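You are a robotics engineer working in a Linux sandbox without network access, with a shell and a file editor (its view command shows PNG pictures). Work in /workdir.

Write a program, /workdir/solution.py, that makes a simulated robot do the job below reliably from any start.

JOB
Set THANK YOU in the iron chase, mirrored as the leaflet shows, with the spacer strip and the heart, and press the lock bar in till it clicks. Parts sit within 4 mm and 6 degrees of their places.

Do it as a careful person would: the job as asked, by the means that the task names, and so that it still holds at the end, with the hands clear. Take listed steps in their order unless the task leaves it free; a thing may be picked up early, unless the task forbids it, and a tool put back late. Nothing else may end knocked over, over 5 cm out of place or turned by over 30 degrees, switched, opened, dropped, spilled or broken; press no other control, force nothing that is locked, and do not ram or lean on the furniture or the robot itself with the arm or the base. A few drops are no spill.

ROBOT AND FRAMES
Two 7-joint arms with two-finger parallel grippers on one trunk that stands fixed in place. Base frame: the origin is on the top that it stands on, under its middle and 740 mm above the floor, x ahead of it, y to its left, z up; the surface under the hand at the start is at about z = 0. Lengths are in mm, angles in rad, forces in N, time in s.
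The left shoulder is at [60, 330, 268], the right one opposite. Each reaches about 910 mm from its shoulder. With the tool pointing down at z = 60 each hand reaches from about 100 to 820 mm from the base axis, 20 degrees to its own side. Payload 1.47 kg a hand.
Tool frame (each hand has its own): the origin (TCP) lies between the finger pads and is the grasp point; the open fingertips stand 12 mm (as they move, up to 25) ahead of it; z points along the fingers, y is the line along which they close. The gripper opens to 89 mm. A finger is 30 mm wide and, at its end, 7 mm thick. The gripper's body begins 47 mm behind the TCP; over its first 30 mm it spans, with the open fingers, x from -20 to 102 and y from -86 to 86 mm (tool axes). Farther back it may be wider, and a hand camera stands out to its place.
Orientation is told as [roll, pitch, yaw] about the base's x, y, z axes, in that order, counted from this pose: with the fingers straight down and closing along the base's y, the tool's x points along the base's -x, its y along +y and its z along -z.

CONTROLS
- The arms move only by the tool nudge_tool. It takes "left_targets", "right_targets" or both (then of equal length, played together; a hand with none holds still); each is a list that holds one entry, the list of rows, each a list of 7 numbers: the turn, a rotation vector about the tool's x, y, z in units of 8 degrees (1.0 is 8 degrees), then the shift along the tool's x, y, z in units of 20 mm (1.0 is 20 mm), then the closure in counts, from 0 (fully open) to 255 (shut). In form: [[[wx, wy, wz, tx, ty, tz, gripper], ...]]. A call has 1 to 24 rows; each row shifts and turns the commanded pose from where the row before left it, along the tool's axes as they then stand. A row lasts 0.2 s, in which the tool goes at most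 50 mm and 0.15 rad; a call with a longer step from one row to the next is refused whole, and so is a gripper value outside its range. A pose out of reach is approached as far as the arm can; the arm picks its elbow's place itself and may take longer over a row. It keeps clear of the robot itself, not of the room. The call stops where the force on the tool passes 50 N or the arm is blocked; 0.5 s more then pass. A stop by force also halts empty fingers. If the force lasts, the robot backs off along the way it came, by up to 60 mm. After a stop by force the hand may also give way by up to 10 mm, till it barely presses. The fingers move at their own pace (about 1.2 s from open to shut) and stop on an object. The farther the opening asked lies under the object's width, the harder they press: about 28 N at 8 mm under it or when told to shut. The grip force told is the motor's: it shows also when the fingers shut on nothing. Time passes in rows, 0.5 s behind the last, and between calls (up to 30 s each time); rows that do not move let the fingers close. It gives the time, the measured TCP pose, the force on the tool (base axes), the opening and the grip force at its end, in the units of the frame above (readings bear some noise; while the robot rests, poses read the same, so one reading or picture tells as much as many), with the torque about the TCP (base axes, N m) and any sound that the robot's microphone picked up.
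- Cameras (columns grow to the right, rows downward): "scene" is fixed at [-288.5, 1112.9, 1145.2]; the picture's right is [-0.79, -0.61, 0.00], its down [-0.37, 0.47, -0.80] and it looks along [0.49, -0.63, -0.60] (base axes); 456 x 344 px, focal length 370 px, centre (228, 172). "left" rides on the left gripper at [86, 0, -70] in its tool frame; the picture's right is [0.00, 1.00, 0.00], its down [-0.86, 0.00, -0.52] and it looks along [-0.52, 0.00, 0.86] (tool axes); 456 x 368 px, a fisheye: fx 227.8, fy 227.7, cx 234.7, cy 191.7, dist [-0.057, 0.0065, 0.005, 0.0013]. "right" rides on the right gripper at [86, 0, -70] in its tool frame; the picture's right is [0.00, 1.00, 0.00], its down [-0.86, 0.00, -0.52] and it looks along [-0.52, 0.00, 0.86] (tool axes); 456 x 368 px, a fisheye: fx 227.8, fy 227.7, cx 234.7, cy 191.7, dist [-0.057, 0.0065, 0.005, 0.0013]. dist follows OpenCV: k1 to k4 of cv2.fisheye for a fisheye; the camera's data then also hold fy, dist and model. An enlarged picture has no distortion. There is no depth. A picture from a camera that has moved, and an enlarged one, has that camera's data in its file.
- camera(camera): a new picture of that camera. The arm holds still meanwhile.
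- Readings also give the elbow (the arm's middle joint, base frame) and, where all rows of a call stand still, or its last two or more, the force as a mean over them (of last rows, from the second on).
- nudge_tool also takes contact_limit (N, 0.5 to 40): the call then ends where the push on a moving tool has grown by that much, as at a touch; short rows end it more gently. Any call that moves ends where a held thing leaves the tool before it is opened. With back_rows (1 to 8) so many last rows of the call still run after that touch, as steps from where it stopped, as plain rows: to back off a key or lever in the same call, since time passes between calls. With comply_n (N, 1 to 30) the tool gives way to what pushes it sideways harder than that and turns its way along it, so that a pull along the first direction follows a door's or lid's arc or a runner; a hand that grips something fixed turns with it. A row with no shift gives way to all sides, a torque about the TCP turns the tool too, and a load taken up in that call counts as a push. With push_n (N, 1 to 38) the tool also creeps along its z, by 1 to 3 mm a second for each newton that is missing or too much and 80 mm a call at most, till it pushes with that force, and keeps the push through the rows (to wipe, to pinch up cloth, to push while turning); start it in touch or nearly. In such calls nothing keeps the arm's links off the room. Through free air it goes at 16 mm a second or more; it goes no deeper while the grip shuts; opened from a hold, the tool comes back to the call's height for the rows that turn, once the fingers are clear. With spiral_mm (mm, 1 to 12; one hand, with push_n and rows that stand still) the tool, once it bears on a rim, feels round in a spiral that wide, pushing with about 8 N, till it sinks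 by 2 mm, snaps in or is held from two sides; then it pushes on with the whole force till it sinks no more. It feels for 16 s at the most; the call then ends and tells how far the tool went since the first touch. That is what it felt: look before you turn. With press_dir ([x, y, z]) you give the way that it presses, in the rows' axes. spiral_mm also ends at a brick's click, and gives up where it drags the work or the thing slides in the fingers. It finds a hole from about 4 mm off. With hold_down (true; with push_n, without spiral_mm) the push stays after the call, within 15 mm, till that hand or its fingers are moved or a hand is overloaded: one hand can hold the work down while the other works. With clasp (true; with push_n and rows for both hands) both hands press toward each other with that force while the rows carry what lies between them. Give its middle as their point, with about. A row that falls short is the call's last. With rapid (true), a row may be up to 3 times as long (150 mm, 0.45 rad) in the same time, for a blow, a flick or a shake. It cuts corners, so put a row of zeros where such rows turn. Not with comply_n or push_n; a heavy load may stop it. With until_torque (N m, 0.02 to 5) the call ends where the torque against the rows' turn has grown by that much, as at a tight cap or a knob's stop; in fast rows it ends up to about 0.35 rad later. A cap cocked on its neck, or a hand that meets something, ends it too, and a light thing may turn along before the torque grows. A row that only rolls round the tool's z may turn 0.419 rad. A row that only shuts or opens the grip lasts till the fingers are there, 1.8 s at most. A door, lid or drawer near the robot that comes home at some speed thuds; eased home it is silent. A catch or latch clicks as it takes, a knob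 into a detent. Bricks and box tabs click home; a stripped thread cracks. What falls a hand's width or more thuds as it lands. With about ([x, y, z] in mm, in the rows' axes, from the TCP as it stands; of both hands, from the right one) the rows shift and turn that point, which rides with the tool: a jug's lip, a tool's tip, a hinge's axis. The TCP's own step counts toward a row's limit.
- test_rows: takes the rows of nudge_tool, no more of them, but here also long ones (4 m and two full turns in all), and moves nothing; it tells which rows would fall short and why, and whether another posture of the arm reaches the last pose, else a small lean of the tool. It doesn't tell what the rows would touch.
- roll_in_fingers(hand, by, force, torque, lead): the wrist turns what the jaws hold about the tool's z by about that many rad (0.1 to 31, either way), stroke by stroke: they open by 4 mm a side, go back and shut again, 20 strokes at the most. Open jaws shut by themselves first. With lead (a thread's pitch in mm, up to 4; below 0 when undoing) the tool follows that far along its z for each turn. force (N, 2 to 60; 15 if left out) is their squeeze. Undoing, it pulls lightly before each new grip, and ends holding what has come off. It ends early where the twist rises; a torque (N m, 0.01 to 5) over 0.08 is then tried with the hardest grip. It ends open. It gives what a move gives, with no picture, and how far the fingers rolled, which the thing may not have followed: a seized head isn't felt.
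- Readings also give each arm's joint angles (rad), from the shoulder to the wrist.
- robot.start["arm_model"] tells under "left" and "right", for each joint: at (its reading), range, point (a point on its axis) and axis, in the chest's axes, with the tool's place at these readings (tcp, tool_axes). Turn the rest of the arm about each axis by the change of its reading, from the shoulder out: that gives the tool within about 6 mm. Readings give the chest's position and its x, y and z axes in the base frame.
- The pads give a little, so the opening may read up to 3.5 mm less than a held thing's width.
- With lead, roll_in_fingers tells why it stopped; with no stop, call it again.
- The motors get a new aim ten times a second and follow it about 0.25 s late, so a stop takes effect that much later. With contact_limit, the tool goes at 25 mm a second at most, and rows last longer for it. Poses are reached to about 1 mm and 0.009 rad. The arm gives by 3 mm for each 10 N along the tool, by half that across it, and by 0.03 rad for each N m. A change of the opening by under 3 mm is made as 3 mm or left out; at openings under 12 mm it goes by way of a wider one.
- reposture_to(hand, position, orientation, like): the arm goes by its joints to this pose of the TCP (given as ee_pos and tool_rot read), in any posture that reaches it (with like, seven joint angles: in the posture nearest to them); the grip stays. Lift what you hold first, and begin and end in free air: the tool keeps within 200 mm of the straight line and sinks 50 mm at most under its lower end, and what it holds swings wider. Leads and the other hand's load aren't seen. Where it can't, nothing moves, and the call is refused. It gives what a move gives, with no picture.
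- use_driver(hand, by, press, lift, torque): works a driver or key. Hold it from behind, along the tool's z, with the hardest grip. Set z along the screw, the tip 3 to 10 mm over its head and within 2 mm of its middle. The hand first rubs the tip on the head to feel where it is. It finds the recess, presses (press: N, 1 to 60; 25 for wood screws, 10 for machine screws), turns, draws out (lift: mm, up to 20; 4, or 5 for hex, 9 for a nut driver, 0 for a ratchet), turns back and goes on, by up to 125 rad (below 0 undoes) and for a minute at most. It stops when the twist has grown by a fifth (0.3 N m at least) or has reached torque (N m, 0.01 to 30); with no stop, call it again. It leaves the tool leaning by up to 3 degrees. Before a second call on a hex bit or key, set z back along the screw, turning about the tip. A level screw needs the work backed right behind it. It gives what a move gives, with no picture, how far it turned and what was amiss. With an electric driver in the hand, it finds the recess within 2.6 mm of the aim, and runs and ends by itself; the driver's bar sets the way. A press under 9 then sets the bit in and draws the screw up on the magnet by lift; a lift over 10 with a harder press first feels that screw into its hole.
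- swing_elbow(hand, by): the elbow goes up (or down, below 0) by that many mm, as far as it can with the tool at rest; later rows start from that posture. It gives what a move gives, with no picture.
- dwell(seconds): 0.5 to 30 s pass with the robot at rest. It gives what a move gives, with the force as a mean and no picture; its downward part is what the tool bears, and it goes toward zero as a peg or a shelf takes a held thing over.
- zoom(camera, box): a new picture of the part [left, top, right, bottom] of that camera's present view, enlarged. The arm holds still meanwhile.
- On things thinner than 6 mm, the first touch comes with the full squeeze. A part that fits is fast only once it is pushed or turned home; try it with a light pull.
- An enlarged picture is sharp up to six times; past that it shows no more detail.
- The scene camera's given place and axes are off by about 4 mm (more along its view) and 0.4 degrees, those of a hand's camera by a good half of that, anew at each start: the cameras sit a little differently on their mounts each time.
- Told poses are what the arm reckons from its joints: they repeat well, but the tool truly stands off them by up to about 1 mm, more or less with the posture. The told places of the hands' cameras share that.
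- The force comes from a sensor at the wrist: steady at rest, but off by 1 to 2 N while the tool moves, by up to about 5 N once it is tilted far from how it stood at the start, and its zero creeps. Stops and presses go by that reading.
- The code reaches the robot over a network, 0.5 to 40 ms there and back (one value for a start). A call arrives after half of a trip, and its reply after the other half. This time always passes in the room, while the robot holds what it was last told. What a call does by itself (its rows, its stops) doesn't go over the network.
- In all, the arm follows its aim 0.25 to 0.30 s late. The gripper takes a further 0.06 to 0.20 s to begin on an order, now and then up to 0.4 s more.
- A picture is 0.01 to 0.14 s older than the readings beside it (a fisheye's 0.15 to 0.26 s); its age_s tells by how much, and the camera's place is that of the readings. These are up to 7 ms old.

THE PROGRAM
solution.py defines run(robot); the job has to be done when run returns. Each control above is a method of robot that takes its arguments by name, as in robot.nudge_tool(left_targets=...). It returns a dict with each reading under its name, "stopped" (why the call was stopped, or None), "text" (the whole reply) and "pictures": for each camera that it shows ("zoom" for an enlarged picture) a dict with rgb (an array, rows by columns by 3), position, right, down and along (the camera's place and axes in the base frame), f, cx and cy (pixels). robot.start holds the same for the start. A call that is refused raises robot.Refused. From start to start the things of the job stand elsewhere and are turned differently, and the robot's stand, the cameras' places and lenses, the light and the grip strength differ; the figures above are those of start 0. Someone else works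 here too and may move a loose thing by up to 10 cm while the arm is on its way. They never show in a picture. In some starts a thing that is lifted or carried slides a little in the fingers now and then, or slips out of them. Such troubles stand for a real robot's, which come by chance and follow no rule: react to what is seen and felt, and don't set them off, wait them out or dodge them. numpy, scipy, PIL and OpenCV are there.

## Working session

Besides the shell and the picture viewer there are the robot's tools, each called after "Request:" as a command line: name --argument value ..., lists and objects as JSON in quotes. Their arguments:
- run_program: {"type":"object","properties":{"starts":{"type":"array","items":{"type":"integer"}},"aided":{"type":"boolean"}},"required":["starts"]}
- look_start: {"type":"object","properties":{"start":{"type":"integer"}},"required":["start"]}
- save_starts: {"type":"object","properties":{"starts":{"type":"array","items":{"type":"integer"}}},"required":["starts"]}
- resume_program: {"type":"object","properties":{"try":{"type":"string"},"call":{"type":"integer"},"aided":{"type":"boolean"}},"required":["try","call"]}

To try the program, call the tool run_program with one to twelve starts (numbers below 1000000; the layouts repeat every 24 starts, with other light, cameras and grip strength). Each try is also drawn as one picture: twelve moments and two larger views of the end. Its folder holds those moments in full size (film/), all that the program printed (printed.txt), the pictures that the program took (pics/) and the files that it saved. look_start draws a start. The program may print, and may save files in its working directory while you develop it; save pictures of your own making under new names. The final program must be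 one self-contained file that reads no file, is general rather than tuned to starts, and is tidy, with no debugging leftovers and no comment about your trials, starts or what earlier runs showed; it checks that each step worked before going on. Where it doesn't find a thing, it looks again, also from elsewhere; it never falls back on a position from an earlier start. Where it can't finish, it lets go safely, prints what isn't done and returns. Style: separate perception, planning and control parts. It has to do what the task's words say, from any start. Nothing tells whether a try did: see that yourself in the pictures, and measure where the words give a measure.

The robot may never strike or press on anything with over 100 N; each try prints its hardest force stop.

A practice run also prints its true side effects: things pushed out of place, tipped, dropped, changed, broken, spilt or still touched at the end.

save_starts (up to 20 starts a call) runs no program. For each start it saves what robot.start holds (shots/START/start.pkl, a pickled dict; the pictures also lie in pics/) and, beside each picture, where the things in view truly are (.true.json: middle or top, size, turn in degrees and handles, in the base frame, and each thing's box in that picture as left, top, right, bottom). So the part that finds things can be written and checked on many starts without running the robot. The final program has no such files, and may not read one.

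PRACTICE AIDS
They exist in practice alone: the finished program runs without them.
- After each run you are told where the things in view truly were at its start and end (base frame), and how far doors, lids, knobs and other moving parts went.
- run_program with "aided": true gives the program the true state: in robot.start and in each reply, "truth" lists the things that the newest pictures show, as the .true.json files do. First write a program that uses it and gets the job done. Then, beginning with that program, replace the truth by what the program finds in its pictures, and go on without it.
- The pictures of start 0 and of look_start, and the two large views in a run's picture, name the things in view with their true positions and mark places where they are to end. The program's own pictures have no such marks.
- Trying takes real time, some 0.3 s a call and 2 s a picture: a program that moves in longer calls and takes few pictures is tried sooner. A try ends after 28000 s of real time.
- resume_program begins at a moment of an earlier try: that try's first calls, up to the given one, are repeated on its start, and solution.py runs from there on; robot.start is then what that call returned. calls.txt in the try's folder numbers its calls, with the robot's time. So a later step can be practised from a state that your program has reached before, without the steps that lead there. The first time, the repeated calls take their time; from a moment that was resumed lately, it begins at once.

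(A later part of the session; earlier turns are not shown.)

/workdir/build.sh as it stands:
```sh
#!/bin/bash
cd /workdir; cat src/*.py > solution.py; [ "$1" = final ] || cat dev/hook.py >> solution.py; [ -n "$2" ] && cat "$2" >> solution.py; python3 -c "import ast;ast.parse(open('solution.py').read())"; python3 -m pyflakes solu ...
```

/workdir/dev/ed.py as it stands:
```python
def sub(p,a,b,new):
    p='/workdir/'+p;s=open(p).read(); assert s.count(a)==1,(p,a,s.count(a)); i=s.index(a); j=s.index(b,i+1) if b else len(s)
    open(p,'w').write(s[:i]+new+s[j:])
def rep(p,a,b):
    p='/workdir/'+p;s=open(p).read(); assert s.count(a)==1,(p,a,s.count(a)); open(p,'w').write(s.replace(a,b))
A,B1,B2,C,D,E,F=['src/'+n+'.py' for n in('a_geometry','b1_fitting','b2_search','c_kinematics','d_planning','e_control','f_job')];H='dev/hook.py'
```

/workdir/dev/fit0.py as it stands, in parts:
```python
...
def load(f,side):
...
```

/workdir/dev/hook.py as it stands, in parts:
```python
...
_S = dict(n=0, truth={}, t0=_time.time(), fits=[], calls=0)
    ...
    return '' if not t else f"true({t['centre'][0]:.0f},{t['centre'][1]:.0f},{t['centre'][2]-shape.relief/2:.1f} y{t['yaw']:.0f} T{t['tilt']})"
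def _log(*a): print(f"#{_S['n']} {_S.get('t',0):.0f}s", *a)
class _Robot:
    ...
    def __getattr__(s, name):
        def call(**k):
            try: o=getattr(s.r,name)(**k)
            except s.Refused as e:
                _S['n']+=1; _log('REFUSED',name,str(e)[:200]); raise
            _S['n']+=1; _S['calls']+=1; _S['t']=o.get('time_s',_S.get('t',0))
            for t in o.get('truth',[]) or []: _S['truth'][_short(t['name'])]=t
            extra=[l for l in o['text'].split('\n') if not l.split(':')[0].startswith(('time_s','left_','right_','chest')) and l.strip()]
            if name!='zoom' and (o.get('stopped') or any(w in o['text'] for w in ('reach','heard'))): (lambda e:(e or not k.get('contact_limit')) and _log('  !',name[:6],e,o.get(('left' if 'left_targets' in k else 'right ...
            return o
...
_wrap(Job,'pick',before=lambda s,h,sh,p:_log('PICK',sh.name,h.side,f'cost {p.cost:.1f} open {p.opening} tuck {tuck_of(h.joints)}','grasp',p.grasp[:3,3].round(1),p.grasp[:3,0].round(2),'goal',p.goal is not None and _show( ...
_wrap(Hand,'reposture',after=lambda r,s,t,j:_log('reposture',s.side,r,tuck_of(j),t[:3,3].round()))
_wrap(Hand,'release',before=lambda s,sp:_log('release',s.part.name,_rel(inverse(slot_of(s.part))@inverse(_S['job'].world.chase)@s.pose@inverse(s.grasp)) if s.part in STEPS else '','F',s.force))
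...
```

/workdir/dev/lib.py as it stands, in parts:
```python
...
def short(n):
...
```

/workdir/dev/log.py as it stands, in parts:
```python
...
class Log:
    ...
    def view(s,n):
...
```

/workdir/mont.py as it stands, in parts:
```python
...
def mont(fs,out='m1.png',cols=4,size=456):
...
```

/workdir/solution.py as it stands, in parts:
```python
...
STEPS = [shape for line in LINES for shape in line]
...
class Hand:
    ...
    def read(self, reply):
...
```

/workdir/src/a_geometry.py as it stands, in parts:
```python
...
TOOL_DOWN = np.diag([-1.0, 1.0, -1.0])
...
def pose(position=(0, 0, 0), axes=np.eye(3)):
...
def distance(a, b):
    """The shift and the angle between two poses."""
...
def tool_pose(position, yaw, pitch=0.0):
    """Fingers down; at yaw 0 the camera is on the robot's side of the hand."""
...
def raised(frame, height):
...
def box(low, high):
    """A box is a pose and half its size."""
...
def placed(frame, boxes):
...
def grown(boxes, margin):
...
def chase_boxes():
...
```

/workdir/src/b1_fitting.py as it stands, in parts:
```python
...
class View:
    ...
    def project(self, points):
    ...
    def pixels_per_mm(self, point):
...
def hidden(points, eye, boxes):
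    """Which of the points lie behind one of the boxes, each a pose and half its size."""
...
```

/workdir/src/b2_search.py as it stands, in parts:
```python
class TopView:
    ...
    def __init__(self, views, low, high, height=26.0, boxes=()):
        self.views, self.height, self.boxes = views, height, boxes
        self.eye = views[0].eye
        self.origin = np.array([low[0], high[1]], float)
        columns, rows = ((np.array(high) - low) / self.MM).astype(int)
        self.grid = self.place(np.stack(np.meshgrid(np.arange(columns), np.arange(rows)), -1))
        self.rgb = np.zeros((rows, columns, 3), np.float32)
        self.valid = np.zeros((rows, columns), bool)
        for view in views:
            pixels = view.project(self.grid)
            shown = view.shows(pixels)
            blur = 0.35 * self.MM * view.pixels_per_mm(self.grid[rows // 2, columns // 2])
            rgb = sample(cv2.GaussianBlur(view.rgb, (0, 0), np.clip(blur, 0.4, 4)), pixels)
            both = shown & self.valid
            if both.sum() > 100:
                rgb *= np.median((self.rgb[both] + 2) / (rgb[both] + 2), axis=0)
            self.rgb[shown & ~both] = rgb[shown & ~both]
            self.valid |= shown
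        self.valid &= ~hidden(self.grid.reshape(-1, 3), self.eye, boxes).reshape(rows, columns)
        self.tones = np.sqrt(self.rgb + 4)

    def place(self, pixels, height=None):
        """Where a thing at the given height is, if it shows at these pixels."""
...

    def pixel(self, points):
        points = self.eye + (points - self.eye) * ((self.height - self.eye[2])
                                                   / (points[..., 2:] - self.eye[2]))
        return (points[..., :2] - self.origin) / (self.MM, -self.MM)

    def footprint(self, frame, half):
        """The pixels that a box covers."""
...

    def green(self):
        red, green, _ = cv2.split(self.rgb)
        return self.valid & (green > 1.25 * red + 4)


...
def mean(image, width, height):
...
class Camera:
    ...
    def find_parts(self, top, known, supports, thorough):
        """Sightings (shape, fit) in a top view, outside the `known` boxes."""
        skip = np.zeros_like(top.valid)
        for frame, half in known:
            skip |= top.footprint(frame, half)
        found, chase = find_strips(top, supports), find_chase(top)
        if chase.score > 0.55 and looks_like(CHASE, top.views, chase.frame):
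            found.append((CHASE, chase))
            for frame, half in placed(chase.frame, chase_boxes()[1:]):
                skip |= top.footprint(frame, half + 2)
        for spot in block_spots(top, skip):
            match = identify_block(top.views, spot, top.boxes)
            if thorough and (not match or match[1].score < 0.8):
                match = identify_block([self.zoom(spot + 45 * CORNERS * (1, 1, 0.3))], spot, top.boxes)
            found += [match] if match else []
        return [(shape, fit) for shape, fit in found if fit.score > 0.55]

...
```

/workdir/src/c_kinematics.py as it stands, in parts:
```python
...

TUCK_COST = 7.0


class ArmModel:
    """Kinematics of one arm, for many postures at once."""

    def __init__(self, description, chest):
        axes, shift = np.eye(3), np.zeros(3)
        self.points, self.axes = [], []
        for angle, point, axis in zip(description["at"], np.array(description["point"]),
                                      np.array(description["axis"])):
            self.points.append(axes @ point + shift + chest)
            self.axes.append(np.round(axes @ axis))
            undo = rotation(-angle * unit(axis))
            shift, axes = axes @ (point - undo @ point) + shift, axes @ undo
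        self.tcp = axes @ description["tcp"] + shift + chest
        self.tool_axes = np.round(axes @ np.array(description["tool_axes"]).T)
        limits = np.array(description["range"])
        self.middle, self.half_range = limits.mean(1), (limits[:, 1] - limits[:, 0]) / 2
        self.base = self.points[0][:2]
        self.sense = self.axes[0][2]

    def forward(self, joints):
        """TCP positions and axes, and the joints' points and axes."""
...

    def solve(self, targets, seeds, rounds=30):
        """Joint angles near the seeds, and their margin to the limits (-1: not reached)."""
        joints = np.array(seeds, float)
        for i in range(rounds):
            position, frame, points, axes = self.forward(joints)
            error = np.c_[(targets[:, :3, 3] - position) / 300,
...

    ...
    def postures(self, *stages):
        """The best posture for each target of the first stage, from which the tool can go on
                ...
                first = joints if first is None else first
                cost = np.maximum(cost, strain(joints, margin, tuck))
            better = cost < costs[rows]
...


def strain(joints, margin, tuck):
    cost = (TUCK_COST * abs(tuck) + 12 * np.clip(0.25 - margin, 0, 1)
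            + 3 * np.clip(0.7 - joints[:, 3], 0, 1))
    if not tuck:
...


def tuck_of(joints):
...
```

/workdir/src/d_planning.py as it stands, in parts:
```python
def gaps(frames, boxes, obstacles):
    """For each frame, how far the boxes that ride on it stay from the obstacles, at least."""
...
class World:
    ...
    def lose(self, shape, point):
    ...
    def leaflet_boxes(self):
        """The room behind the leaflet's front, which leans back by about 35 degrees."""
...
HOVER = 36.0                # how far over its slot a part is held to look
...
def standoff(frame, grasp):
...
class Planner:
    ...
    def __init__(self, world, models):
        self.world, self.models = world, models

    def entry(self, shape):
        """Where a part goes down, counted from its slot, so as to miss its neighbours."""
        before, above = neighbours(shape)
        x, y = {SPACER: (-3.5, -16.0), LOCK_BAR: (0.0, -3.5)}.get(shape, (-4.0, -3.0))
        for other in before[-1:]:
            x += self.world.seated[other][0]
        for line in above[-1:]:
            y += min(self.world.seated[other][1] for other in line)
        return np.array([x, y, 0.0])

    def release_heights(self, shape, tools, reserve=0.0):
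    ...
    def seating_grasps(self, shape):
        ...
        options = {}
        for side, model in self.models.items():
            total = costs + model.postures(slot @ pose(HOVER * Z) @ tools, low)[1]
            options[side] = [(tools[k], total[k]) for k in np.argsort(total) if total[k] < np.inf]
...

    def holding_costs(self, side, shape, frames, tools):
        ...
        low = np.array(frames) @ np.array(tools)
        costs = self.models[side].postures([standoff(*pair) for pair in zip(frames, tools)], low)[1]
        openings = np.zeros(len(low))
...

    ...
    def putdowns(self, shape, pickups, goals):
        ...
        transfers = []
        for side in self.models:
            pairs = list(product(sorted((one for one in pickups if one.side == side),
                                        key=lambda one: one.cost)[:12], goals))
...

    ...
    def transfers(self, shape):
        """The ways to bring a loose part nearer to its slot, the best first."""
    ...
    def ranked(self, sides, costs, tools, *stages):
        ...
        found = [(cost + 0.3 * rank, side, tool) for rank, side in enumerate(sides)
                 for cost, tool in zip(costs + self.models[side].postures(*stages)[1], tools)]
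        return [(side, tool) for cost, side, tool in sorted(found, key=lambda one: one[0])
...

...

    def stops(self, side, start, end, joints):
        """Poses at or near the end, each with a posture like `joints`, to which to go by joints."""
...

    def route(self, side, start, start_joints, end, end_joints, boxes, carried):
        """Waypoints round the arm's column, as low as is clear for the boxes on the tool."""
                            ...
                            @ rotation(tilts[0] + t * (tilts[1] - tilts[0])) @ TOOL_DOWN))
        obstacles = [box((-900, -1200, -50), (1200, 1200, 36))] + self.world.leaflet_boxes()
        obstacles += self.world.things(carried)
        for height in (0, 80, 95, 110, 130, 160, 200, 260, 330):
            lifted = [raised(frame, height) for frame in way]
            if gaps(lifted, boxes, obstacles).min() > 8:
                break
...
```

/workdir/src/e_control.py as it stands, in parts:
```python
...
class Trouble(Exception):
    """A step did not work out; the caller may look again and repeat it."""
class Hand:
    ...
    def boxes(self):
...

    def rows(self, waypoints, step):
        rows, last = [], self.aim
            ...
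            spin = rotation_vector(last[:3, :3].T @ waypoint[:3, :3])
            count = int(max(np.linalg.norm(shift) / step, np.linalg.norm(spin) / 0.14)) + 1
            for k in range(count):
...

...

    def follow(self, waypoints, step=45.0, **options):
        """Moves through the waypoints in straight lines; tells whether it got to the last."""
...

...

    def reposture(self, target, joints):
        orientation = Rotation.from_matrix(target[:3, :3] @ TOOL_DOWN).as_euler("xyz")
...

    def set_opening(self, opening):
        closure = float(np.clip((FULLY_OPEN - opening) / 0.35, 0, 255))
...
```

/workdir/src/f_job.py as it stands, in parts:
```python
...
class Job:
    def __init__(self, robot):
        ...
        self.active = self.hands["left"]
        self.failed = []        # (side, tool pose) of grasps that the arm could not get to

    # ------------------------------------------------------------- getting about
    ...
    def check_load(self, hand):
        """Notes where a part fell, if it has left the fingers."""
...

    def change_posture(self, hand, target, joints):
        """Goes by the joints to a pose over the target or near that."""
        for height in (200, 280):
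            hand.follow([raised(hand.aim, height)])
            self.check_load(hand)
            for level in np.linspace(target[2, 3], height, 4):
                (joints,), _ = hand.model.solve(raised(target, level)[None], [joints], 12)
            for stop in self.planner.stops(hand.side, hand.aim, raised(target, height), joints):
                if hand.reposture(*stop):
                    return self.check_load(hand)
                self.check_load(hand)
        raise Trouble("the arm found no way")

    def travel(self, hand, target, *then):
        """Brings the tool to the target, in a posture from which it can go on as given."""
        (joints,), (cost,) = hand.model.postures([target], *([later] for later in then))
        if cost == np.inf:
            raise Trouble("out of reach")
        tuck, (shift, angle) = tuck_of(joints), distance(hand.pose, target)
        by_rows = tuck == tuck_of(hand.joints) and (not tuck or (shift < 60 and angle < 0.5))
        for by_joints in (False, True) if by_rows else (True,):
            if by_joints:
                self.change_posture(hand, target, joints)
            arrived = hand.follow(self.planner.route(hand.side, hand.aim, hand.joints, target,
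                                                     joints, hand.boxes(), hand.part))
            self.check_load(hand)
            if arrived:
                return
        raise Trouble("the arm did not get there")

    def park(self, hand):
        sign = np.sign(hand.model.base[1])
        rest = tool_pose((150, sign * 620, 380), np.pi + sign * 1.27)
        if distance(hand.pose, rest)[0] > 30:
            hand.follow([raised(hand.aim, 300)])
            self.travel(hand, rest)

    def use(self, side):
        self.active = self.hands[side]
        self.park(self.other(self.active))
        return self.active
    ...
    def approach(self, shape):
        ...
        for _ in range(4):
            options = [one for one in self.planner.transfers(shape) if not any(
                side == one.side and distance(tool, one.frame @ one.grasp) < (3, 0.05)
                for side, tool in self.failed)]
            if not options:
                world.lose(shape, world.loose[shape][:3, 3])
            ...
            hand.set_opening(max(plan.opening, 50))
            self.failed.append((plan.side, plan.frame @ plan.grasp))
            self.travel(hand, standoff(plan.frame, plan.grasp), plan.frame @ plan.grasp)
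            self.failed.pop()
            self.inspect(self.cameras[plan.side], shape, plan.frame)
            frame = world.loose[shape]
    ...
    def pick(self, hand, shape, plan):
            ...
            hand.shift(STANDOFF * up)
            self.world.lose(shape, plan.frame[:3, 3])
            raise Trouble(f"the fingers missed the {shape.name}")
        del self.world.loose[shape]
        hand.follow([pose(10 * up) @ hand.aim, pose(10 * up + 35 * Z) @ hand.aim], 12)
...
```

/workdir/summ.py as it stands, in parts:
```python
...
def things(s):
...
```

View /workdir/runs/017_start1/film.png

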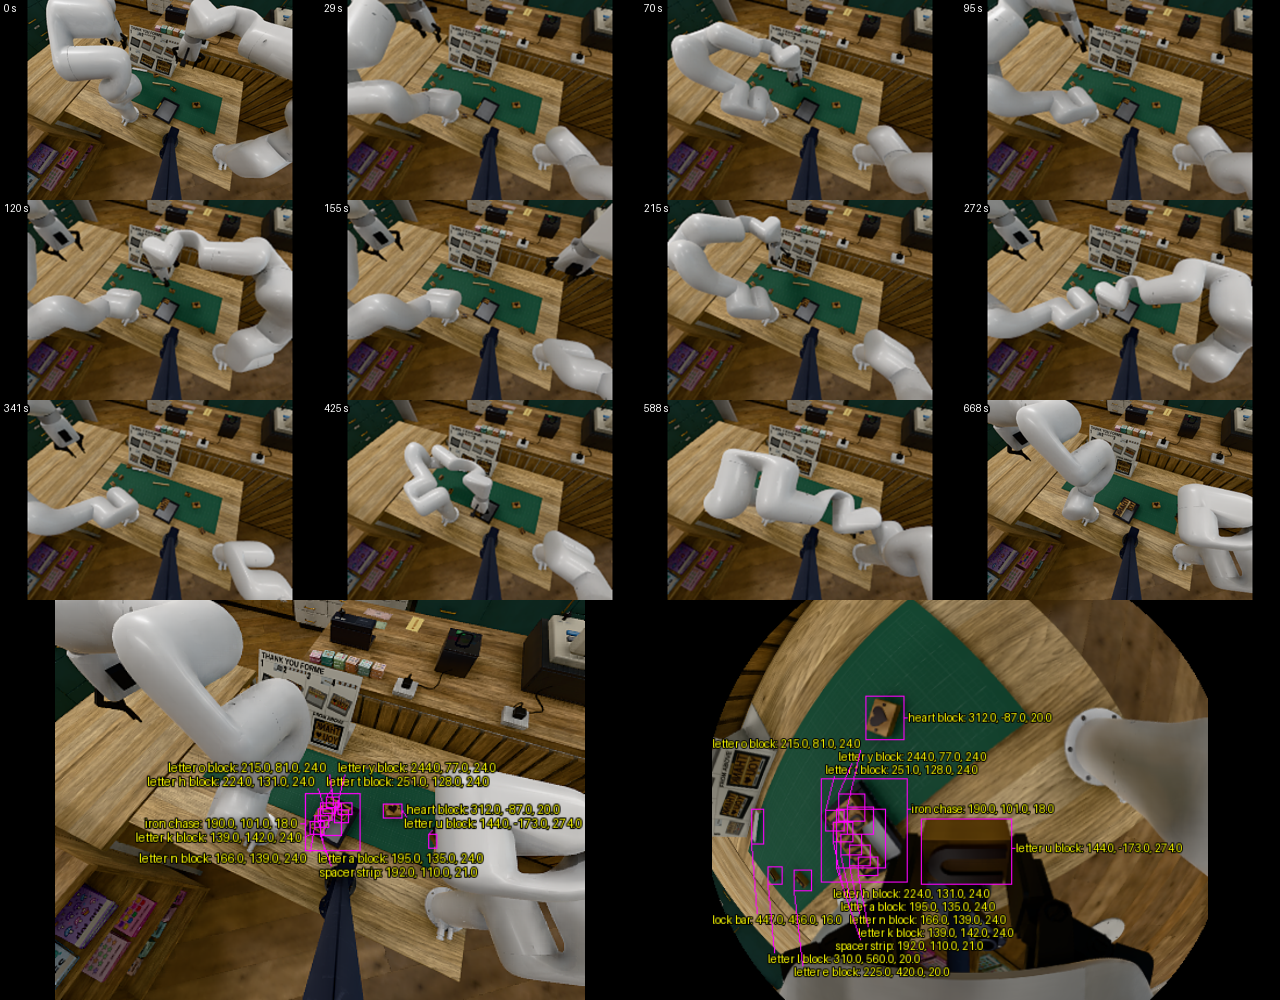

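```bash
cd /workdir && ls shots | head -30 | tr '\n' ' '; python3 - <<'E'
import pickle,glob,numpy as np
for s in range(24):
    try: st=pickle.load(open(f'/workdir/shots/{s}/start.pkl','rb'))
    except Exception as e: print(s,e); continue
    print(s,st['chest position'],st['arm_model']['left']['point'][0],st['arm_model']['right']['point'][0],[k for k in st if 'head' in k], st['left_ee_pos'],st['right_ee_pos'])
E
sed -n 1,45p dev/plan.py; cat dev/x_repost.py
```

```text
0 1 10 11 12 13 14 15 16 17 18 19 2 20 21 22 23 3 4 5 6 7 8 9 0 [-0.1, 0.2, 268.0] [60.0, 330.0, 0.0] [60.0, -330.0, 0.0] [] [388.9, 509.4, 324.9] [385.9, 67.5, 344.7]
1 [-0.0, 0.1, 267.9] [60.0, 330.0, 0.0] [60.0, -330.0, 0.0] ['head pan, tilt'] [375.6, 524.4, 296.2] [383.6, 78.0, 309.0]
2 [0.1, -0.0, 268.1] [60.0, 330.0, 0.0] [60.0, -330.0, 0.0] [] [349.8, 537.0, 357.2] [461.5, 33.3, 316.2]
3 [-0.1, 0.1, 268.1] [60.0, 330.0, 0.0] [60.0, -330.0, 0.0] [] [496.2, 432.9, 317.3] [529.2, -29.9, 266.4]
4 [0.1, -0.0, 268.0] [60.0, 330.0, 0.0] [60.0, -330.0, 0.0] ['head pan, tilt'] [414.7, 488.6, 263.3] [462.9, 10.9, 277.0]
5 [0.0, 0.1, 268.0] [60.0, 330.0, 0.0] [60.0, -330.0, 0.0] [] [335.2, 457.3, 354.9] [462.7, -16.9, 344.9]
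6 [-0.1, -0.1, 268.0] [60.0, 330.0, 0.0] [60.0, -330.0, 0.0] [] [455.9, -78.4, 272.3] [376.4, -417.2, 326.5]
7 [-0.1, -0.1, 267.9] [60.0, 330.0, 0.0] [60.0, -330.0, 0.0] ['head pan, tilt'] [390.1, 249.4, 285.3] [374.2, -115.3, 354.6]
8 [0.1, 0.1, 268.0] [60.0, 330.0, 0.0] [60.0, -330.0, 0.0] [] [348.1, 305.0, 334.8] [462.5, 13.8, 328.6]
9 [0.1, -0.1, 268.0] [60.0, 330.0, 0.0] [60.0, -330.0, 0.0] [] [186.0, 710.2, 308.1] [389.3, 37.4, 348.8]
10 [-0.0, -0.1, 268.1] [60.0, 330.0, 0.0] [60.0, -330.0, 0.0] ['head pan, tilt'] [355.5, 296.3, 326.4] [463.3, -6.6, 259.6]
11 [0.2, 0.0, 268.1] [60.0, 330.0, 0.0] [60.0, -330.0, 0.0] [] [389.5, 249.7, 337.0] [488.6, -112.3, 276.3]
12 [0.1, 0.2, 268.0] [60.0, 330.0, 0.0] [60.0, -330.0, 0.0] [] [93.3, 729.4, 311.9] [462.5, 6.4, 290.4]
13 [0.1, -0.0, 268.0] [60.0, 330.0, 0.0] [60.0, -330.0, 0.0] [] [389.3, -39.8, 313.3] [549.9, -330.9, 215.9]
14 [0.0, -0.0, 268.0] [60.0, 330.0, 0.0] [60.0, -330.0, 0.0] [] [384.1, 304.4, 329.2] [456.7, -77.3, 247.5]
15 [-0.0, 0.1, 268.0] [60.0, 330.0, 0.0] [60.0, -330.0, 0.0] [] [68.9, 730.2, 278.6] [462.6, 11.8, 271.9]
16 [0.1, -0.0, 267.9] [60.0, 330.0, 0.0] [60.0, -330.0, 0.0] [] [426.1, 478.7, 309.3] [462.0, -31.1, 351.5]
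17 [-0.1, -0.2, 268.0] [60.0, 330.0, 0.0] [60.0, -330.0, 0.0] [] [186.0, 710.4, 285.8] [490.3, 22.0, 251.1]
18 [-0.1, -0.1, 268.0] [60.0, 330.0, 0.0] [60.0, -330.0, 0.0] ['head pan, tilt'] [376.0, 518.9, 310.2] [453.6, 90.8, 264.7]
19 [-0.0, -0.1, 268.1] [60.0, 330.0, 0.0] [60.0, -330.0, 0.0] [] [346.0, 504.2, 290.4] [462.8, 6.1, 355.1]
20 [0.1, -0.2, 268.1] [60.0, 330.0, 0.0] [60.0, -330.0, 0.0] [] [340.0, 314.6, 340.6] [387.5, -58.0, 276.5]
21 [0.2, -0.1, 267.9] [60.0, 330.0, 0.0] [60.0, -330.0, 0.0] [] [186.3, 710.0, 321.6] [665.5, -329.7, 216.7]
22 [-0.3, 0.2, 268.0] [60.0, 330.0, 0.0] [60.0, -330.0, 0.0] [] [365.4, 140.8, 316.2] [377.2, -104.6, 321.1]
23 [0.2, -0.2, 268.0] [60.0, 330.0, 0.0] [60.0, -330.0, 0.0] [] [387.6, 510.6, 308.8] [462.8, 3.2, 301.6]
import os;os.environ['OMP_NUM_THREADS']='1';os.environ['OPENBLAS_NUM_THREADS']='1'
exec(open('dev/lib.py').read())
from summ import things
ALL={**BLOCKS,'spacer':SPACER,'lock bar':LOCK_BAR,'chase':CHASE}
def world_of(s):
    d=pickle.load(open(f'shots/{s}/start.pkl','rb'));T={short(k):v for k,v in things(s).items()}
    M={k:ArmModel(d['arm_model'][k],np.array(d['chest position'])) for k in('left','right')}
    w=World([np.zeros(2)]+[m.base for m in M.values()]);m=T['green work mat']
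    w.mat=(pose(m['centre']),np.array([150,460,4.]));l=T.get('wood type leaflet',dict(centre=np.add(m['centre'],[274,190,0])))['centre'];w.leaflet=(l[0]-97,l[1]-210,l[1]+210)
    for n,sh in ALL.items():
        if n not in T: continue
        F=truepose(T[n],sh);t=np.radians(T[n]['tilt'])
        if t>1.2: F=F@turn(np.pi/2*X)
        elif t:
            d=F[:2,3]-m['centre'][:2];o=X*np.sign(d[0]) if 150-abs(d[0])<460-abs(d[1]) else Y*np.sign(d[1])
            F[:3,:3]=rotation(np.cross(Z,o)*t)@F[:3,:3]
        if sh is CHASE: w.chase=F
        else: w.loose[sh]=F
    return w,Planner(w,M)
def one(s):
    w,P=world_of(s);o=[];t0=time.time()
    for sh in STEPS:
        if sh not in w.loose: o.append(sh.name[:2]+':?');w.seated[sh]=slot_of(sh);continue
        txt=sh.name[:2]+':'
        for k in range(4):
            tr=P.transfers(sh)
            if not tr: txt+='NONE';break
            t=tr[0];txt+=f"{t.side[0]}{t.cost:.0f}"+('~' if abs(t.grasp[2,0])>.1 else '')
            if t.goal is not None: w.loose[sh]=t.goal;txt+='>'
            elif sh in STRIPS and upper_axis(t.frame)[2]<1:
                off,g=P.meeting(sh,t.side,t.grasp);ot='left' if t.side=='right' else 'right'
                c=P.models[t.side].postures([off])[1][0]+P.models[ot].postures([off@inverse(t.grasp)@g@pose(-150*Z)],[off@inverse(t.grasp)@g])[1][0]
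                del w.loose[sh];goal=P.resting_place(ot,sh,g);txt+=f'H{c:.0f}'
                if goal is None: txt+='NOPLACE';break
                w.loose[sh]=goal
            else: break
        w.loose.pop(sh,None);w.seated[sh]=slot_of(sh);o.append(txt)
    return f"{s} {time.time()-t0:.0f}s "+' '.join(o)
if __name__=='__main__':
  from multiprocessing import Pool
  for o in Pool(2).imap(one,[int(a) for a in sys.argv[1:]] or range(24)): print(o)

def run(robot):
    job=Job(robot); hand=job.use('right'); m=hand.model
    rng=np.random.default_rng(1)
    def target(r,az,yaw,z,tuck):
        T=tool_pose((*(m.base+r*np.array([np.cos(az),np.sin(az)])),z),yaw)
        j,mg=m.solve(T[None],m.seeds(T[None],tuck))
        return T,j[0],mg[0]
    def dev(j0,j1):
        t=np.linspace(0,1,21)[:,None];p=m.forward(j0+t*(j1-j0))[0]
        d=unit(p[-1]-p[0]);s=np.clip((p-p[0])@d,0,np.linalg.norm(p[-1]-p[0]))
        return np.linalg.norm(p-p[0]-s[:,None]*d,axis=1).max(),min(p[0,2],p[-1,2])-p[:,2].min()
    n=0
    while n<60:
        now=tuck_of(hand.joints); tuck=0 if now else rng.choice([1,-1])
        az0=m.polar(hand.pose[:3,3])[1]
        r=rng.uniform(140,260) if tuck else rng.uniform(200,400)
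        T,j,mg=target(r,np.clip(az0+rng.uniform(-.8,.8),-1.2,.5),rng.uniform(-np.pi,np.pi),200,tuck)
        if mg<.1 or tuck_of(j)!=tuck: continue
        n+=1;j0=hand.joints.copy();ok=hand.reposture(T,j)
        print('R',int(ok),now,tuck,round(r),np.round(dev(j0,j)),j0.round(1),j.round(1),'got' if ok and abs(hand.joints-j).max()<.4 else (hand.joints.round(1) if ok else ''))
```

```bash
cd /workdir && cat > dev/t12.py <<'E'
exec(open('dev/lib.py').read())
from summ import things
for s in range(24):
    T={short(k):v for k,v in things(s).items()}
    c=T['chase'];o=[]
    for n in ['chase']+[x.name for x in STEPS]:
        if n not in T: o.append(n+'?');continue
        p=np.array(T[n]['centre'][:2]);d=[np.linalg.norm(p-b) for b in ((60,330),(60,-330),(0,0))]
        if n=='chase' or min(d[:2])<230 or d[2]<180: o.append(f"{n[:3]}({p[0]:.0f},{p[1]:.0f}|{d[0]:.0f},{d[1]:.0f}"+(f" y{T[n]['yaw']:.0f}" if n=='chase' else '')+')')
    print(s,'mat',T['green work mat']['centre'][:2],' '.join(o))
E
python3 dev/t12.py; grep -l test_rows runs/*/solution.py | head -3
```

```text
0 mat [360.0, 150.0] cha(295,150|296,534 y-90) A(195,473|197,814) N(137,35|305,373) spa(207,305|149,652)
1 mat [310.0, 200.0] cha(190,101|263,450 y-7) N(89,226|108,557) U(147,-174|511,179)
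2 mat [360.0, 150.0] cha(207,140|240,492 y-95) A(200,338|140,683) N(275,300|217,666) spa(191,474|195,815) U?
3 mat [361.0, 49.0] cha(261,-18|402,371 y-22) O(209,367|154,713)
4 mat [356.0, 67.0] cha(234,99|289,463 y-90) T(230,232|196,587) A(195,310|136,654) U?
5 mat [360.0, 150.0] cha(238,-11|385,365 y75) K(223,451|203,798)
6 mat [303.0, -220.0] cha(151,-498|833,191 y167) T(153,127|223,466) A(167,184|181,525) N(154,-73|414,274) K(226,217|201,572) Y(148,61|283,401)
7 mat [310.0, 0.0] cha(217,5|361,370 y-177) A(152,219|144,557) spa(162,419|135,756) U(227,-354|704,169)
8 mat [360.0, 50.0] cha(238,29|350,401 y-82) A(195,326|135,670) N(231,203|213,560) loc(200,499|219,841)
9 mat [310.0, 200.0] cha(158,-42|385,304 y173) N(265,352|206,712) O(172,483|190,821) U(164,-159|500,200)
10 mat [351.0, 35.0] cha(252,67|326,441 y-172) A(206,501|225,844) K(194,400|151,742) U(220,-404|751,176)
runs/007_start0/solution.pyTraceback (most recent call last):
  File "/workdir/dev/t12.py", line 10, in <module>
    print(s,'mat',T['green work mat']['centre'][:2],' '.join(o))
                  ~^^^^^^^^^^^^^^^^^^
KeyError: 'green work mat'
```

```bash
cd /workdir && sed -i "s/T\['green work mat'\]\['centre'\]\[:2\]/T.get('green work mat',dict(centre=[0,0]))['centre'][:2]/; s/range(24)/range(11,24)/" dev/t12.py && python3 dev/t12.py; grep -n "test_rows" -A3 runs/007_start0/solution.py | head -20; grep -i -m3 "short\|would\|reach" runs/007_start0/printed.txt | cut -c1-400
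```

```text
11 mat [0, 0] cha(179,29|324,378 y-110) N(140,187|164,523) K(189,403|148,744) U(176,-400|739,135)
12 mat [354.0, 149.0] cha(244,169|244,532 y103) T(195,426|166,768) K(194,347|135,690) U(176,-135|479,227)
13 mat [0, 0] cha(173,-492|830,198 y179) A(147,219|141,556) N(249,-377|732,195) K(166,-28|373,320) Y(216,235|183,586) U(159,-321|658,99)
14 mat [310.0, 100.0] cha(190,21|335,374 y-168) U(85,-187|518,145) loc(257,436|224,791)
15 mat [314.0, 215.0] cha(180,97|262,444 y2) T(157,478|177,814) N? O(238,382|185,734)
16 mat [310.0, 50.0] cha(183,62|295,411 y-137) A(261,331|201,691) Y(151,260|115,597) U?
17 mat [318.0, 221.0] cha(247,163|251,527 y-113) N(235,349|176,701) spa(182,417|150,757) U(173,-155|498,208)
18 mat [360.0, 150.0] cha(236,150|252,511 y117) Y(198,426|168,768)
19 mat [0, 0] cha(161,-26|370,320 y102) N(173,266|130,607) O(162,498|197,834) U?
20 mat [360.0, 100.0] cha(303,17|396,424 y-163) A(200,331|140,676) N(201,197|194,546) U(218,-343|691,159)
21 mat [0, 0] cha(172,198|173,540 y89) T(164,417|136,754) U(173,-132|476,228)
22 mat [360.0, -50.0] cha(302,-9|417,402 y77) T(199,302|142,647) N(152,-34|375,310) O(215,200|202,552) U(234,-452|801,213)
23 mat [353.0, 113.0] cha(218,58|315,419 y23) N(206,267|159,615) K(194,474|197,815) spa(200,386|151,730)
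85:        o=robot.test_rows(left_targets=[rows])
86-        if first or (k==0 and r==150) or (k==4 and r==190): print(o);first=False
87-        line.append(o['text'][:400])
88-      print(r,*line,sep='\n   ',file=open('reach.txt','a'))
{'stopped': None, 'text': 'left hand would fall short: row 1 (row 1: joint 2, 4 at its end (1 is at the shoulder); short by 57.0 mm and 0.0 rad; no clear posture reaches the last pose from here; it does with the tool turned by [0.0, 0.262, 0.0] rad about the base axes)', 'left hand would fall short': 'row 1 (row 1: joint 2, 4 at its end (1 is at the shoulder); short by 57.0 mm and 0.0 rad; no clea
{'stopped': None, 'text': 'left hand would fall short: row 1 (row 1: joint 2, 4 at its end (1 is at the shoulder); short by 22.0 mm and 0.0 rad; another posture of the arm reaches the last pose)', 'left hand would fall short': 'row 1 (row 1: joint 2, 4 at its end (1 is at the shoulder); short by 22.0 mm and 0.0 rad; another posture of the arm reaches the last pose)', 'pictures': {}}
{'stopped': None, 'text': 'left hand would fall short: row 1 (row 1: joint 4, 7 at its end (1 is at the shoulder); short by 17.0 mm and 0.262 rad; another posture of the arm reaches the last pose)', 'left hand would fall short': 'row 1 (row 1: joint 4, 7 at its end (1 is at the shoulder); short by 17.0 mm and 0.262 rad; another posture of the arm reaches the last pose)', 'pictures': {}}
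```

```bash
cd /workdir && python3 - <<'E'
import cv2,glob,numpy as np
from mont import mont
ims=[]
for s in (2,3,5,6,7,9,11,12,13,14,19,21):
    im=cv2.imread(glob.glob(f'shots/{s}/pics/*scene*.png')[0]); cv2.putText(im,str(s),(5,25),0,0.9,(0,255,255),2); ims.append(im)
mont(ims,'/workdir/m1.png',4,400)
E
```

```text
(no output)
```

View /workdir/m1.png

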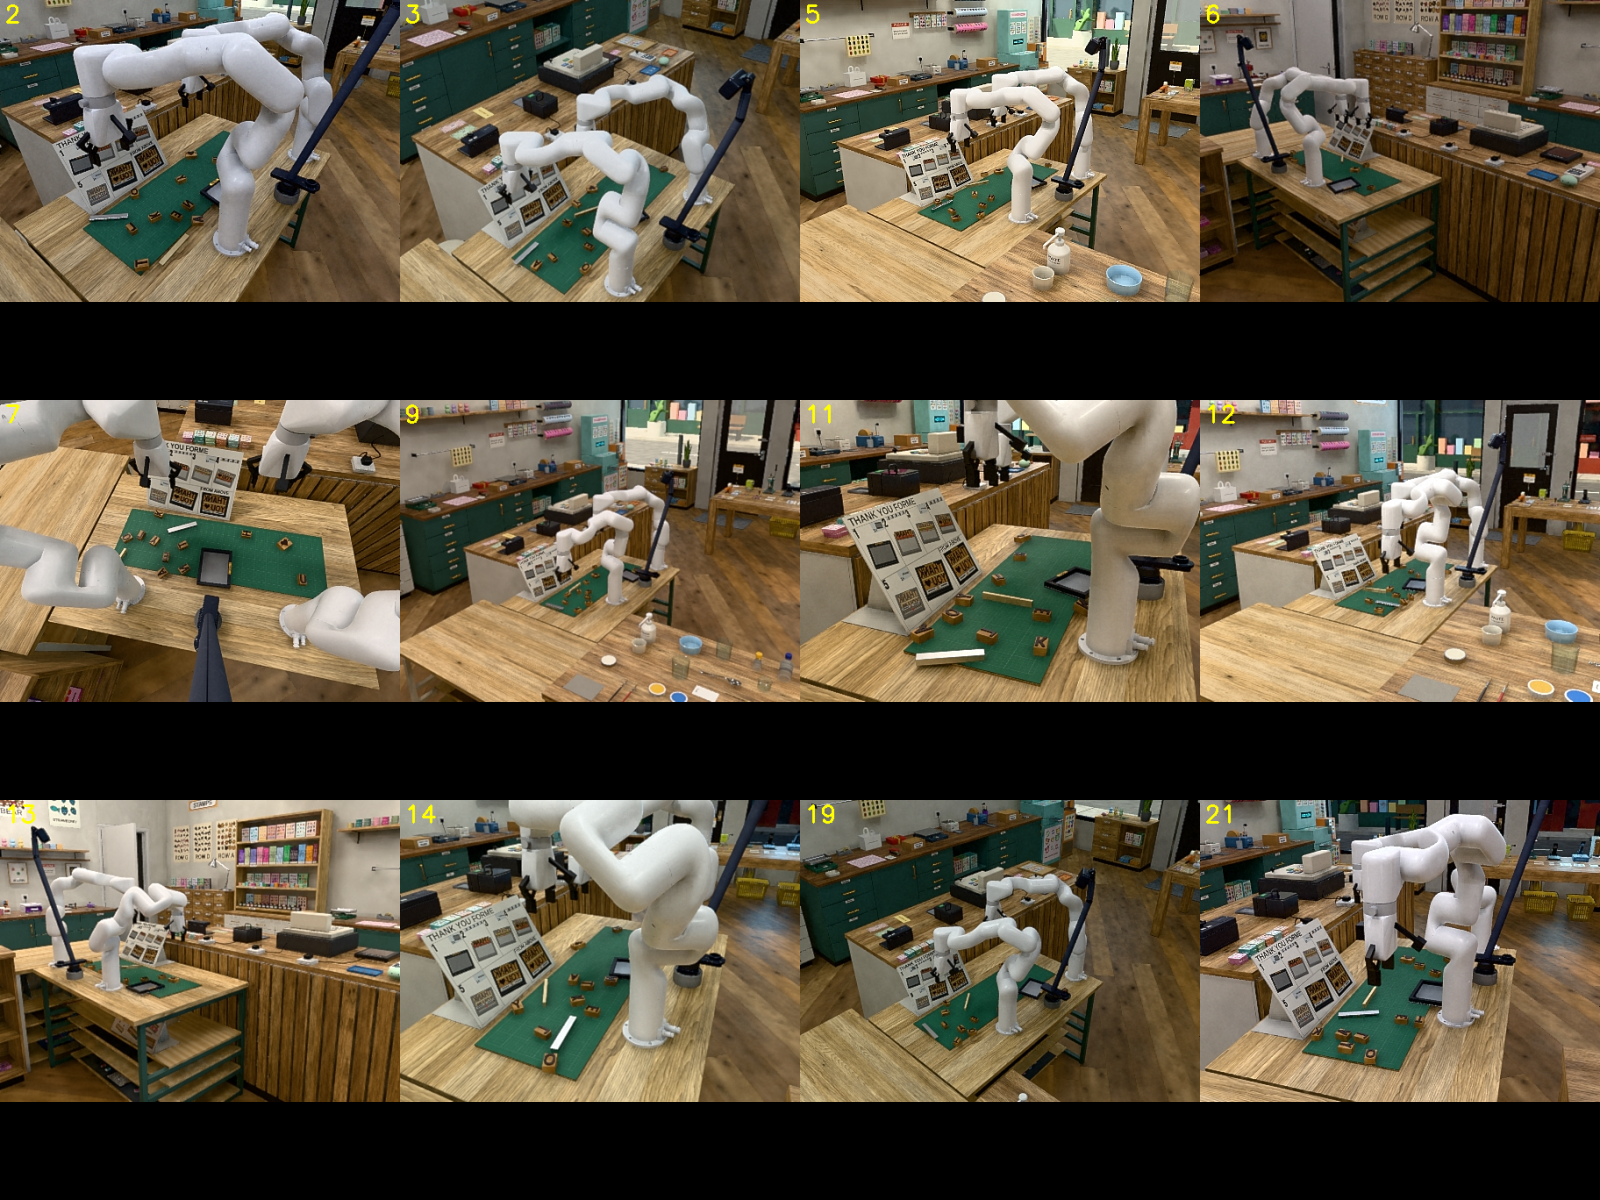

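```bash
cd /workdir/dev && cat > e1.py <<'E'
from ed import *
# --- top view masks
sub(B2,'''    def pixel(self, points):''','''    def green(self):''','''    def behind(self, boxes):
        """The pixels at which one of the boxes stands in front of the table."""
        return hidden(self.table, self.eye, boxes).reshape(self.valid.shape)

    def without(self, boxes):
        """A copy in which the table behind the boxes is left out."""
        other = copy(self)
        other.valid = self.valid & ~self.behind(boxes)
        return other

''')
rep(B2,'''        self.grid = self.place(np.stack(np.meshgrid(np.arange(columns), np.arange(rows)), -1))
''','''        cells = np.stack(np.meshgrid(np.arange(columns), np.arange(rows)), -1)
        grid, self.table = self.place(cells), self.place(cells, 0.0).reshape(-1, 3)
''')
rep(B2,"pixels = view.project(self.grid)","pixels = view.project(grid)")
rep(B2,"view.pixels_per_mm(self.grid[rows // 2","view.pixels_per_mm(grid[rows // 2")
rep(B2,"~hidden(self.grid.reshape(-1, 3)","~hidden(grid.reshape(-1, 3)")
rep(B2,'''        skip = np.zeros_like(top.valid)
        for frame, half in known:
            skip |= top.footprint(frame, half)
        found, chase =''','''        skip = top.behind(known)
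        found, chase =''')
rep(B2,'''            for frame, half in placed(chase.frame, chase_boxes()[1:]):
                skip |= top.footprint(frame, half + 2)
''','''            skip |= top.behind(grown(placed(chase.frame, chase_boxes()[1:]), 2))
''')
# --- kinematics
rep(C,'''TUCK_COST = 7.0
''','''TUCK_COST = 7.0
# Balls (x, y, z, radius) that roughly fill the hand, in the tool's frame.
HAND_BALLS = np.array([(0, 0, -15, 25), (0, 45, -60, 35), (0, -45, -60, 35), (75, 0, -75, 32),
                       (0, 0, -120, 42), (0, 0, -185, 42), (0, 0, -250, 45)], float)


def line_distance(points, start, end):
    way = end - start
    share = ((points - start) * way).sum(-1, keepdims=True) / (way * way).sum(-1, keepdims=True)
    return np.linalg.norm(points - start - share.clip(0, 1) * way, axis=-1)
''')
rep(C,'''        self.sense = self.axes[0][2]
''','''        self.sense = self.axes[0][2]
        self.columns = [chest[:2], chest[:2] + (self.base - chest[:2]) * (1, -1)]
''')
rep(C,'''    def solve(self, targets''','''    def tools(self, joints):
        return np.array([pose(*pair) for pair in zip(*self.forward(joints)[:2])])

    def clearance(self, joints):
        """Roughly how far the hand and the wrist stay from the rest of the robot."""
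        position, frame, points, axes = self.forward(joints)
        shoulder, hinge, wrist = points[:, 1:2], 50 * axes[:, 1:2], points[:, 5:6]
        balls = np.concatenate([position[:, None] + HAND_BALLS[:, :3] @ frame.transpose(0, 2, 1),
                                wrist + 35 * axes[:, 5:6], wrist - 35 * axes[:, 5:6],
                                wrist - 110 * axes[:, 4:5]], 1)
        links = [(shoulder * (1, 1, 0), shoulder), (shoulder - hinge, shoulder + hinge),
                 (shoulder, points[:, 2:3])]
        links += [(np.r_[column, 0], np.r_[column, 560]) for column in self.columns]
        room = np.min([line_distance(balls, *link) for link in links], 0)
        return (room - np.r_[HAND_BALLS[:, 3], 48, 48, 45]).min(1) - 48

    def solve(self, targets''')
rep(C,"cost = np.maximum(cost, strain(joints, margin, tuck))","cost = np.maximum(cost, strain(joints, margin, self.clearance(joints), tuck))")
rep(C,'''def strain(joints, margin, tuck):
    cost = (TUCK_COST * abs(tuck) + 12 * np.clip(0.25 - margin, 0, 1)
            + 3 * np.clip(0.7 - joints[:, 3], 0, 1))''','''def strain(joints, margin, clearance, tuck):
    cost = (TUCK_COST * abs(tuck) + 12 * np.clip(0.25 - margin, 0, 1)
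            + 3 * np.clip(0.7 - joints[:, 3], 0, 1) + 0.3 * np.clip(25 - clearance, 0, None))''')
# --- planner
rep(D,'''        self.world, self.models = world, models

''','''        self.world, self.models = world, models
        self.failures = {side: [] for side in models}      # tool poses that came to nothing

    def reach_costs(self, side, *stages):
        """What it costs to take the tool through its poses of the stages, one after the other."""
        costs, last = self.models[side].postures(*stages)[1], np.array(stages[-1])
        for tool in self.failures[side]:
            costs += 8 * ((np.linalg.norm(last[:, :3, 3] - tool[:3, 3], axis=1) < 25)
                          & (abs(last[:, :3, :3] - tool[:3, :3]).max((1, 2)) < 0.15))
        return costs

''')
rep(D,'''        for side, model in self.models.items():
            total = costs + model.postures(slot @ pose(HOVER * Z) @ tools, low)[1]''','''        for side in self.models:
            total = costs + self.reach_costs(side, slot @ pose(HOVER * Z) @ tools, low)''')
rep(D,"costs = self.models[side].postures([standoff(*pair) for pair in zip(frames, tools)], low)[1]","costs = self.reach_costs(side, [standoff(*pair) for pair in zip(frames, tools)], low)")
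rep(D,"zip(costs + self.models[side].postures(*stages)[1], tools)","zip(costs + self.reach_costs(side, *stages), tools)")
sub(D,'''    def stops(self, side''','''    def route(self''','''    def in_the_way(self, carried):
        """What a moving hand has to stay clear of."""
        return ([box((-900, -1200, -50), (1200, 1200, 36))] + self.world.leaflet_boxes()
                + self.world.things(carried))

    def joint_ways(self, side, start, end, boxes, carried):
        """Series of postures from one posture to another, bowed out to be clear; the best first."""
        model, ways = self.models[side], []
        pieces = int(abs(end - start)[:6].max() / 0.8) + 1
        t = np.linspace(0, 1, 4 * pieces + 1)[1:, None]
        for swing, lift, stretch in product((0, 0.5, -0.5), (0, 0.3, -0.3), (0, 0.4, 0.8)):
            bow = np.array([swing, lift, 0, -stretch, 0, 0, 0]) * (pieces > 1)
            way = start + t * (end - start) + np.sin(np.pi * t) * bow
            tools = model.tools(way)
            if ((abs(way - model.middle) < model.half_range).all() and tools[:, 0, 3].max() < 620
                    and gaps(tools, boxes, self.in_the_way(carried)).min() > 20):
                crowding = np.clip(50 - model.clearance(way), 0, None).mean()
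                ways.append((crowding + 3 * abs(bow).sum(), way[3::4]))
        return [way for _, way in sorted(ways, key=lambda one: one[0])]

''')
rep(D,'''        obstacles = [box((-900, -1200, -50), (1200, 1200, 36))] + self.world.leaflet_boxes()
        obstacles += self.world.things(carried)
        for height in (0, 80, 95, 110, 130, 160, 200, 260, 330):
            lifted = [raised(frame, height) for frame in way]
            if gaps(lifted, boxes, obstacles).min() > 8:''','''        for height in (0, 80, 95, 110, 130, 160, 200, 260, 330):
            lifted = [raised(frame, height) for frame in way]
            if gaps(lifted, boxes, self.in_the_way(carried)).min() > 8:''')
# --- control
rep(E,'''    def rows(self, waypoints, step):''','''    def rows(self, waypoints, step, swivel=0.14):''')
rep(E,"np.linalg.norm(spin) / 0.14)","np.linalg.norm(spin) / swivel)")
rep(E,'''    def follow(self, waypoints''','''    def can_follow(self, waypoints):
        """Asks the robot, without moving, whether the arm gets through the waypoints."""
        chosen = np.unique(np.linspace(0, len(waypoints) - 1, 18).round().astype(int).tolist()
                           + list(range(len(waypoints)))[-3:])
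        rows = self.rows([waypoints[k] for k in chosen], 1000.0, 4.0)
        return "fall short" not in self.robot.test_rows(**{self.side + "_targets": [rows]})["text"]

    def follow(self, waypoints''')
sub(E,'''    def reposture(self''','''    def set_opening''','''    def reposture(self, joints):
        """Goes by the joints; tells whether the arm has come to about that posture."""
        target, = self.model.tools(joints[None])
        orientation = Rotation.from_matrix(target[:3, :3] @ TOOL_DOWN).as_euler("xyz")
        try:
            self.read(self.robot.reposture_to(hand=self.side, position=target[:3, 3].tolist(),
                                              orientation=orientation.tolist(),
                                              like=joints.tolist()))
        except self.robot.Refused:
            return False
        self.aim = (target if distance(self.pose, target)[0] < 4 else self.pose).copy()
        return abs(self.joints - joints).max() < 0.6

''')
# --- job
rep(F,'''        self.failed = []        # (side, tool pose) of grasps that the arm could not get to
''','')
sub(F,'''    def change_posture(self''','''    def use(self''','''    def change_posture(self, hand, target, joints):
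        """Goes by the joints to a pose over the target, and to a posture like the one given."""
        hand.follow([raised(hand.aim, 140)])
        self.check_load(hand)
        for level in np.linspace(target[2, 3], 140, 3):
            (joints,), _ = hand.model.solve(raised(target, level)[None], [joints], 12)
        for rank in (0, 1, 3, 6):
            ways = self.planner.joint_ways(hand.side, hand.joints, joints, hand.boxes(), hand.part)
            for posture in ways[rank % len(ways)] if ways else []:
                arrived = hand.reposture(posture)
                self.check_load(hand)
                if not arrived:
                    break
            if abs(hand.joints - joints).max() < 0.6:
                return

    def travel(self, hand, target, *then):
        """Brings the tool to the target, in a posture from which it can go on as given."""
        (joints,), (cost,) = hand.model.postures([target], *([later] for later in then))
        if cost == np.inf:
            raise Trouble("out of reach")
        for by_joints in (False, True):
            if by_joints:
                self.change_posture(hand, target, joints)
            if tuck_of(joints) == tuck_of(hand.joints):
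                way = self.planner.route(hand.side, hand.aim, hand.joints, target, joints,
                                         hand.boxes(), hand.part)
                arrived = hand.can_follow(way + list(then)) and hand.follow(way)
                self.check_load(hand)
                if arrived:
                    return
        self.planner.failures[hand.side].append([target, *then][-1])
        raise Trouble("the arm does not get there")

    def park(self, hand):
        sign = np.sign(hand.model.base[1])
        rest = tool_pose((200, sign * 790, 340), np.pi + sign * 1.27)
        if distance(hand.pose, rest)[0] > 30:
            hand.follow([raised(hand.aim, 140)])
            self.travel(hand, rest)

''')
rep(F,'''            options = [one for one in self.planner.transfers(shape) if not any(
                side == one.side and distance(tool, one.frame @ one.grasp) < (3, 0.05)
                for side, tool in self.failed)]
''','''            options = self.planner.transfers(shape)
''')
rep(F,'''            self.failed.append((plan.side, plan.frame @ plan.grasp))
''','')
rep(F,'''            self.failed.pop()
''','')
rep(F,'''            self.world.lose(shape, plan.frame[:3, 3])
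            raise Trouble(f"the fingers missed''','''            self.world.lose(shape, plan.frame[:3, 3])
            self.planner.failures[hand.side].append(tool)
            raise Trouble(f"the fingers missed''')
# --- hook
rep(H,"def _log(*a): print(f\"#{_S['n']} {_S.get('t',0):.0f}s\", *a)","""import builtins as _bi
_LOG=open('log.txt','w')
def _log(*a): _bi.print(f"#{_S['n']} {_S.get('t',0):.0f}s", *a,file=_LOG,flush=True)
def print(*a):
    _log(*a)
    if not str(a[0]).startswith('Again'): _bi.print(*a)""")
rep(H,"startswith(('time_s','left_','right_','chest'))","startswith(('time_s','left_','right_','chest','head'))")
rep(H,"            if name!='zoom' and","            if name=='test_rows':\n                if 'short' in o['text']: _log('  TEST',o['text'][:200])\n            elif name!='zoom' and")
rep(H,"after=lambda r,s,t,j:_log('reposture',s.side,r,tuck_of(j),t[:3,3].round()))","after=lambda r,s,j:_log('reposture',s.side,r,tuck_of(j),s.pose[:3,3].round(),j.round(1),f'd{abs(j-s.joints).max():.2f}',s.model.clearance(j[None]).round()))")
E
python3 e1.py && cd .. && cat > dev/x_repost.py <<'E'

def run(robot):
    robot=_Robot(robot); job=Job(robot); _S['job']=job; hand=job.use('right'); m=hand.model
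    rng=np.random.default_rng(int(abs(hand.pose[0,3]*10)))
    n=0
    while n<45:
        other=n%3==2
        r=rng.uniform(110,220) if other else rng.uniform(100,260); az=rng.uniform(-1.5,1.0)
        base=m.columns[1] if other else m.base
        if other: az=rng.uniform(-1.4,0)
        low=tool_pose((*(base+r*np.array([np.cos(az),np.sin(az)])),40),rng.uniform(-np.pi,np.pi),rng.choice([0,0,.3,-.3,.55,-.55]))
        up=pose(55*Z)@low
        (j,),(c,)=m.postures([up],[low])
        if c==np.inf or c>25: continue
        (j2,),_=m.solve(low[None],[j])
        cl=m.clearance(np.array([j,j2]))
        if cl.min()>45 and not tuck_of(j): continue
        n+=1;t0=_time.time();was=tuck_of(hand.joints)
        try: job.travel(hand,up,low); ok=1
        except Trouble as e: ok=0
        _log('RES',ok,'other' if other else 'own',was,tuck_of(j),round(r),f'cost {c:.1f}',cl.round(),j.round(1),f'{_time.time()-t0:.0f}s')
    job.park(hand)
E
./build.sh dev dev/x_repost.py
```

```text
2194 solution.py
```

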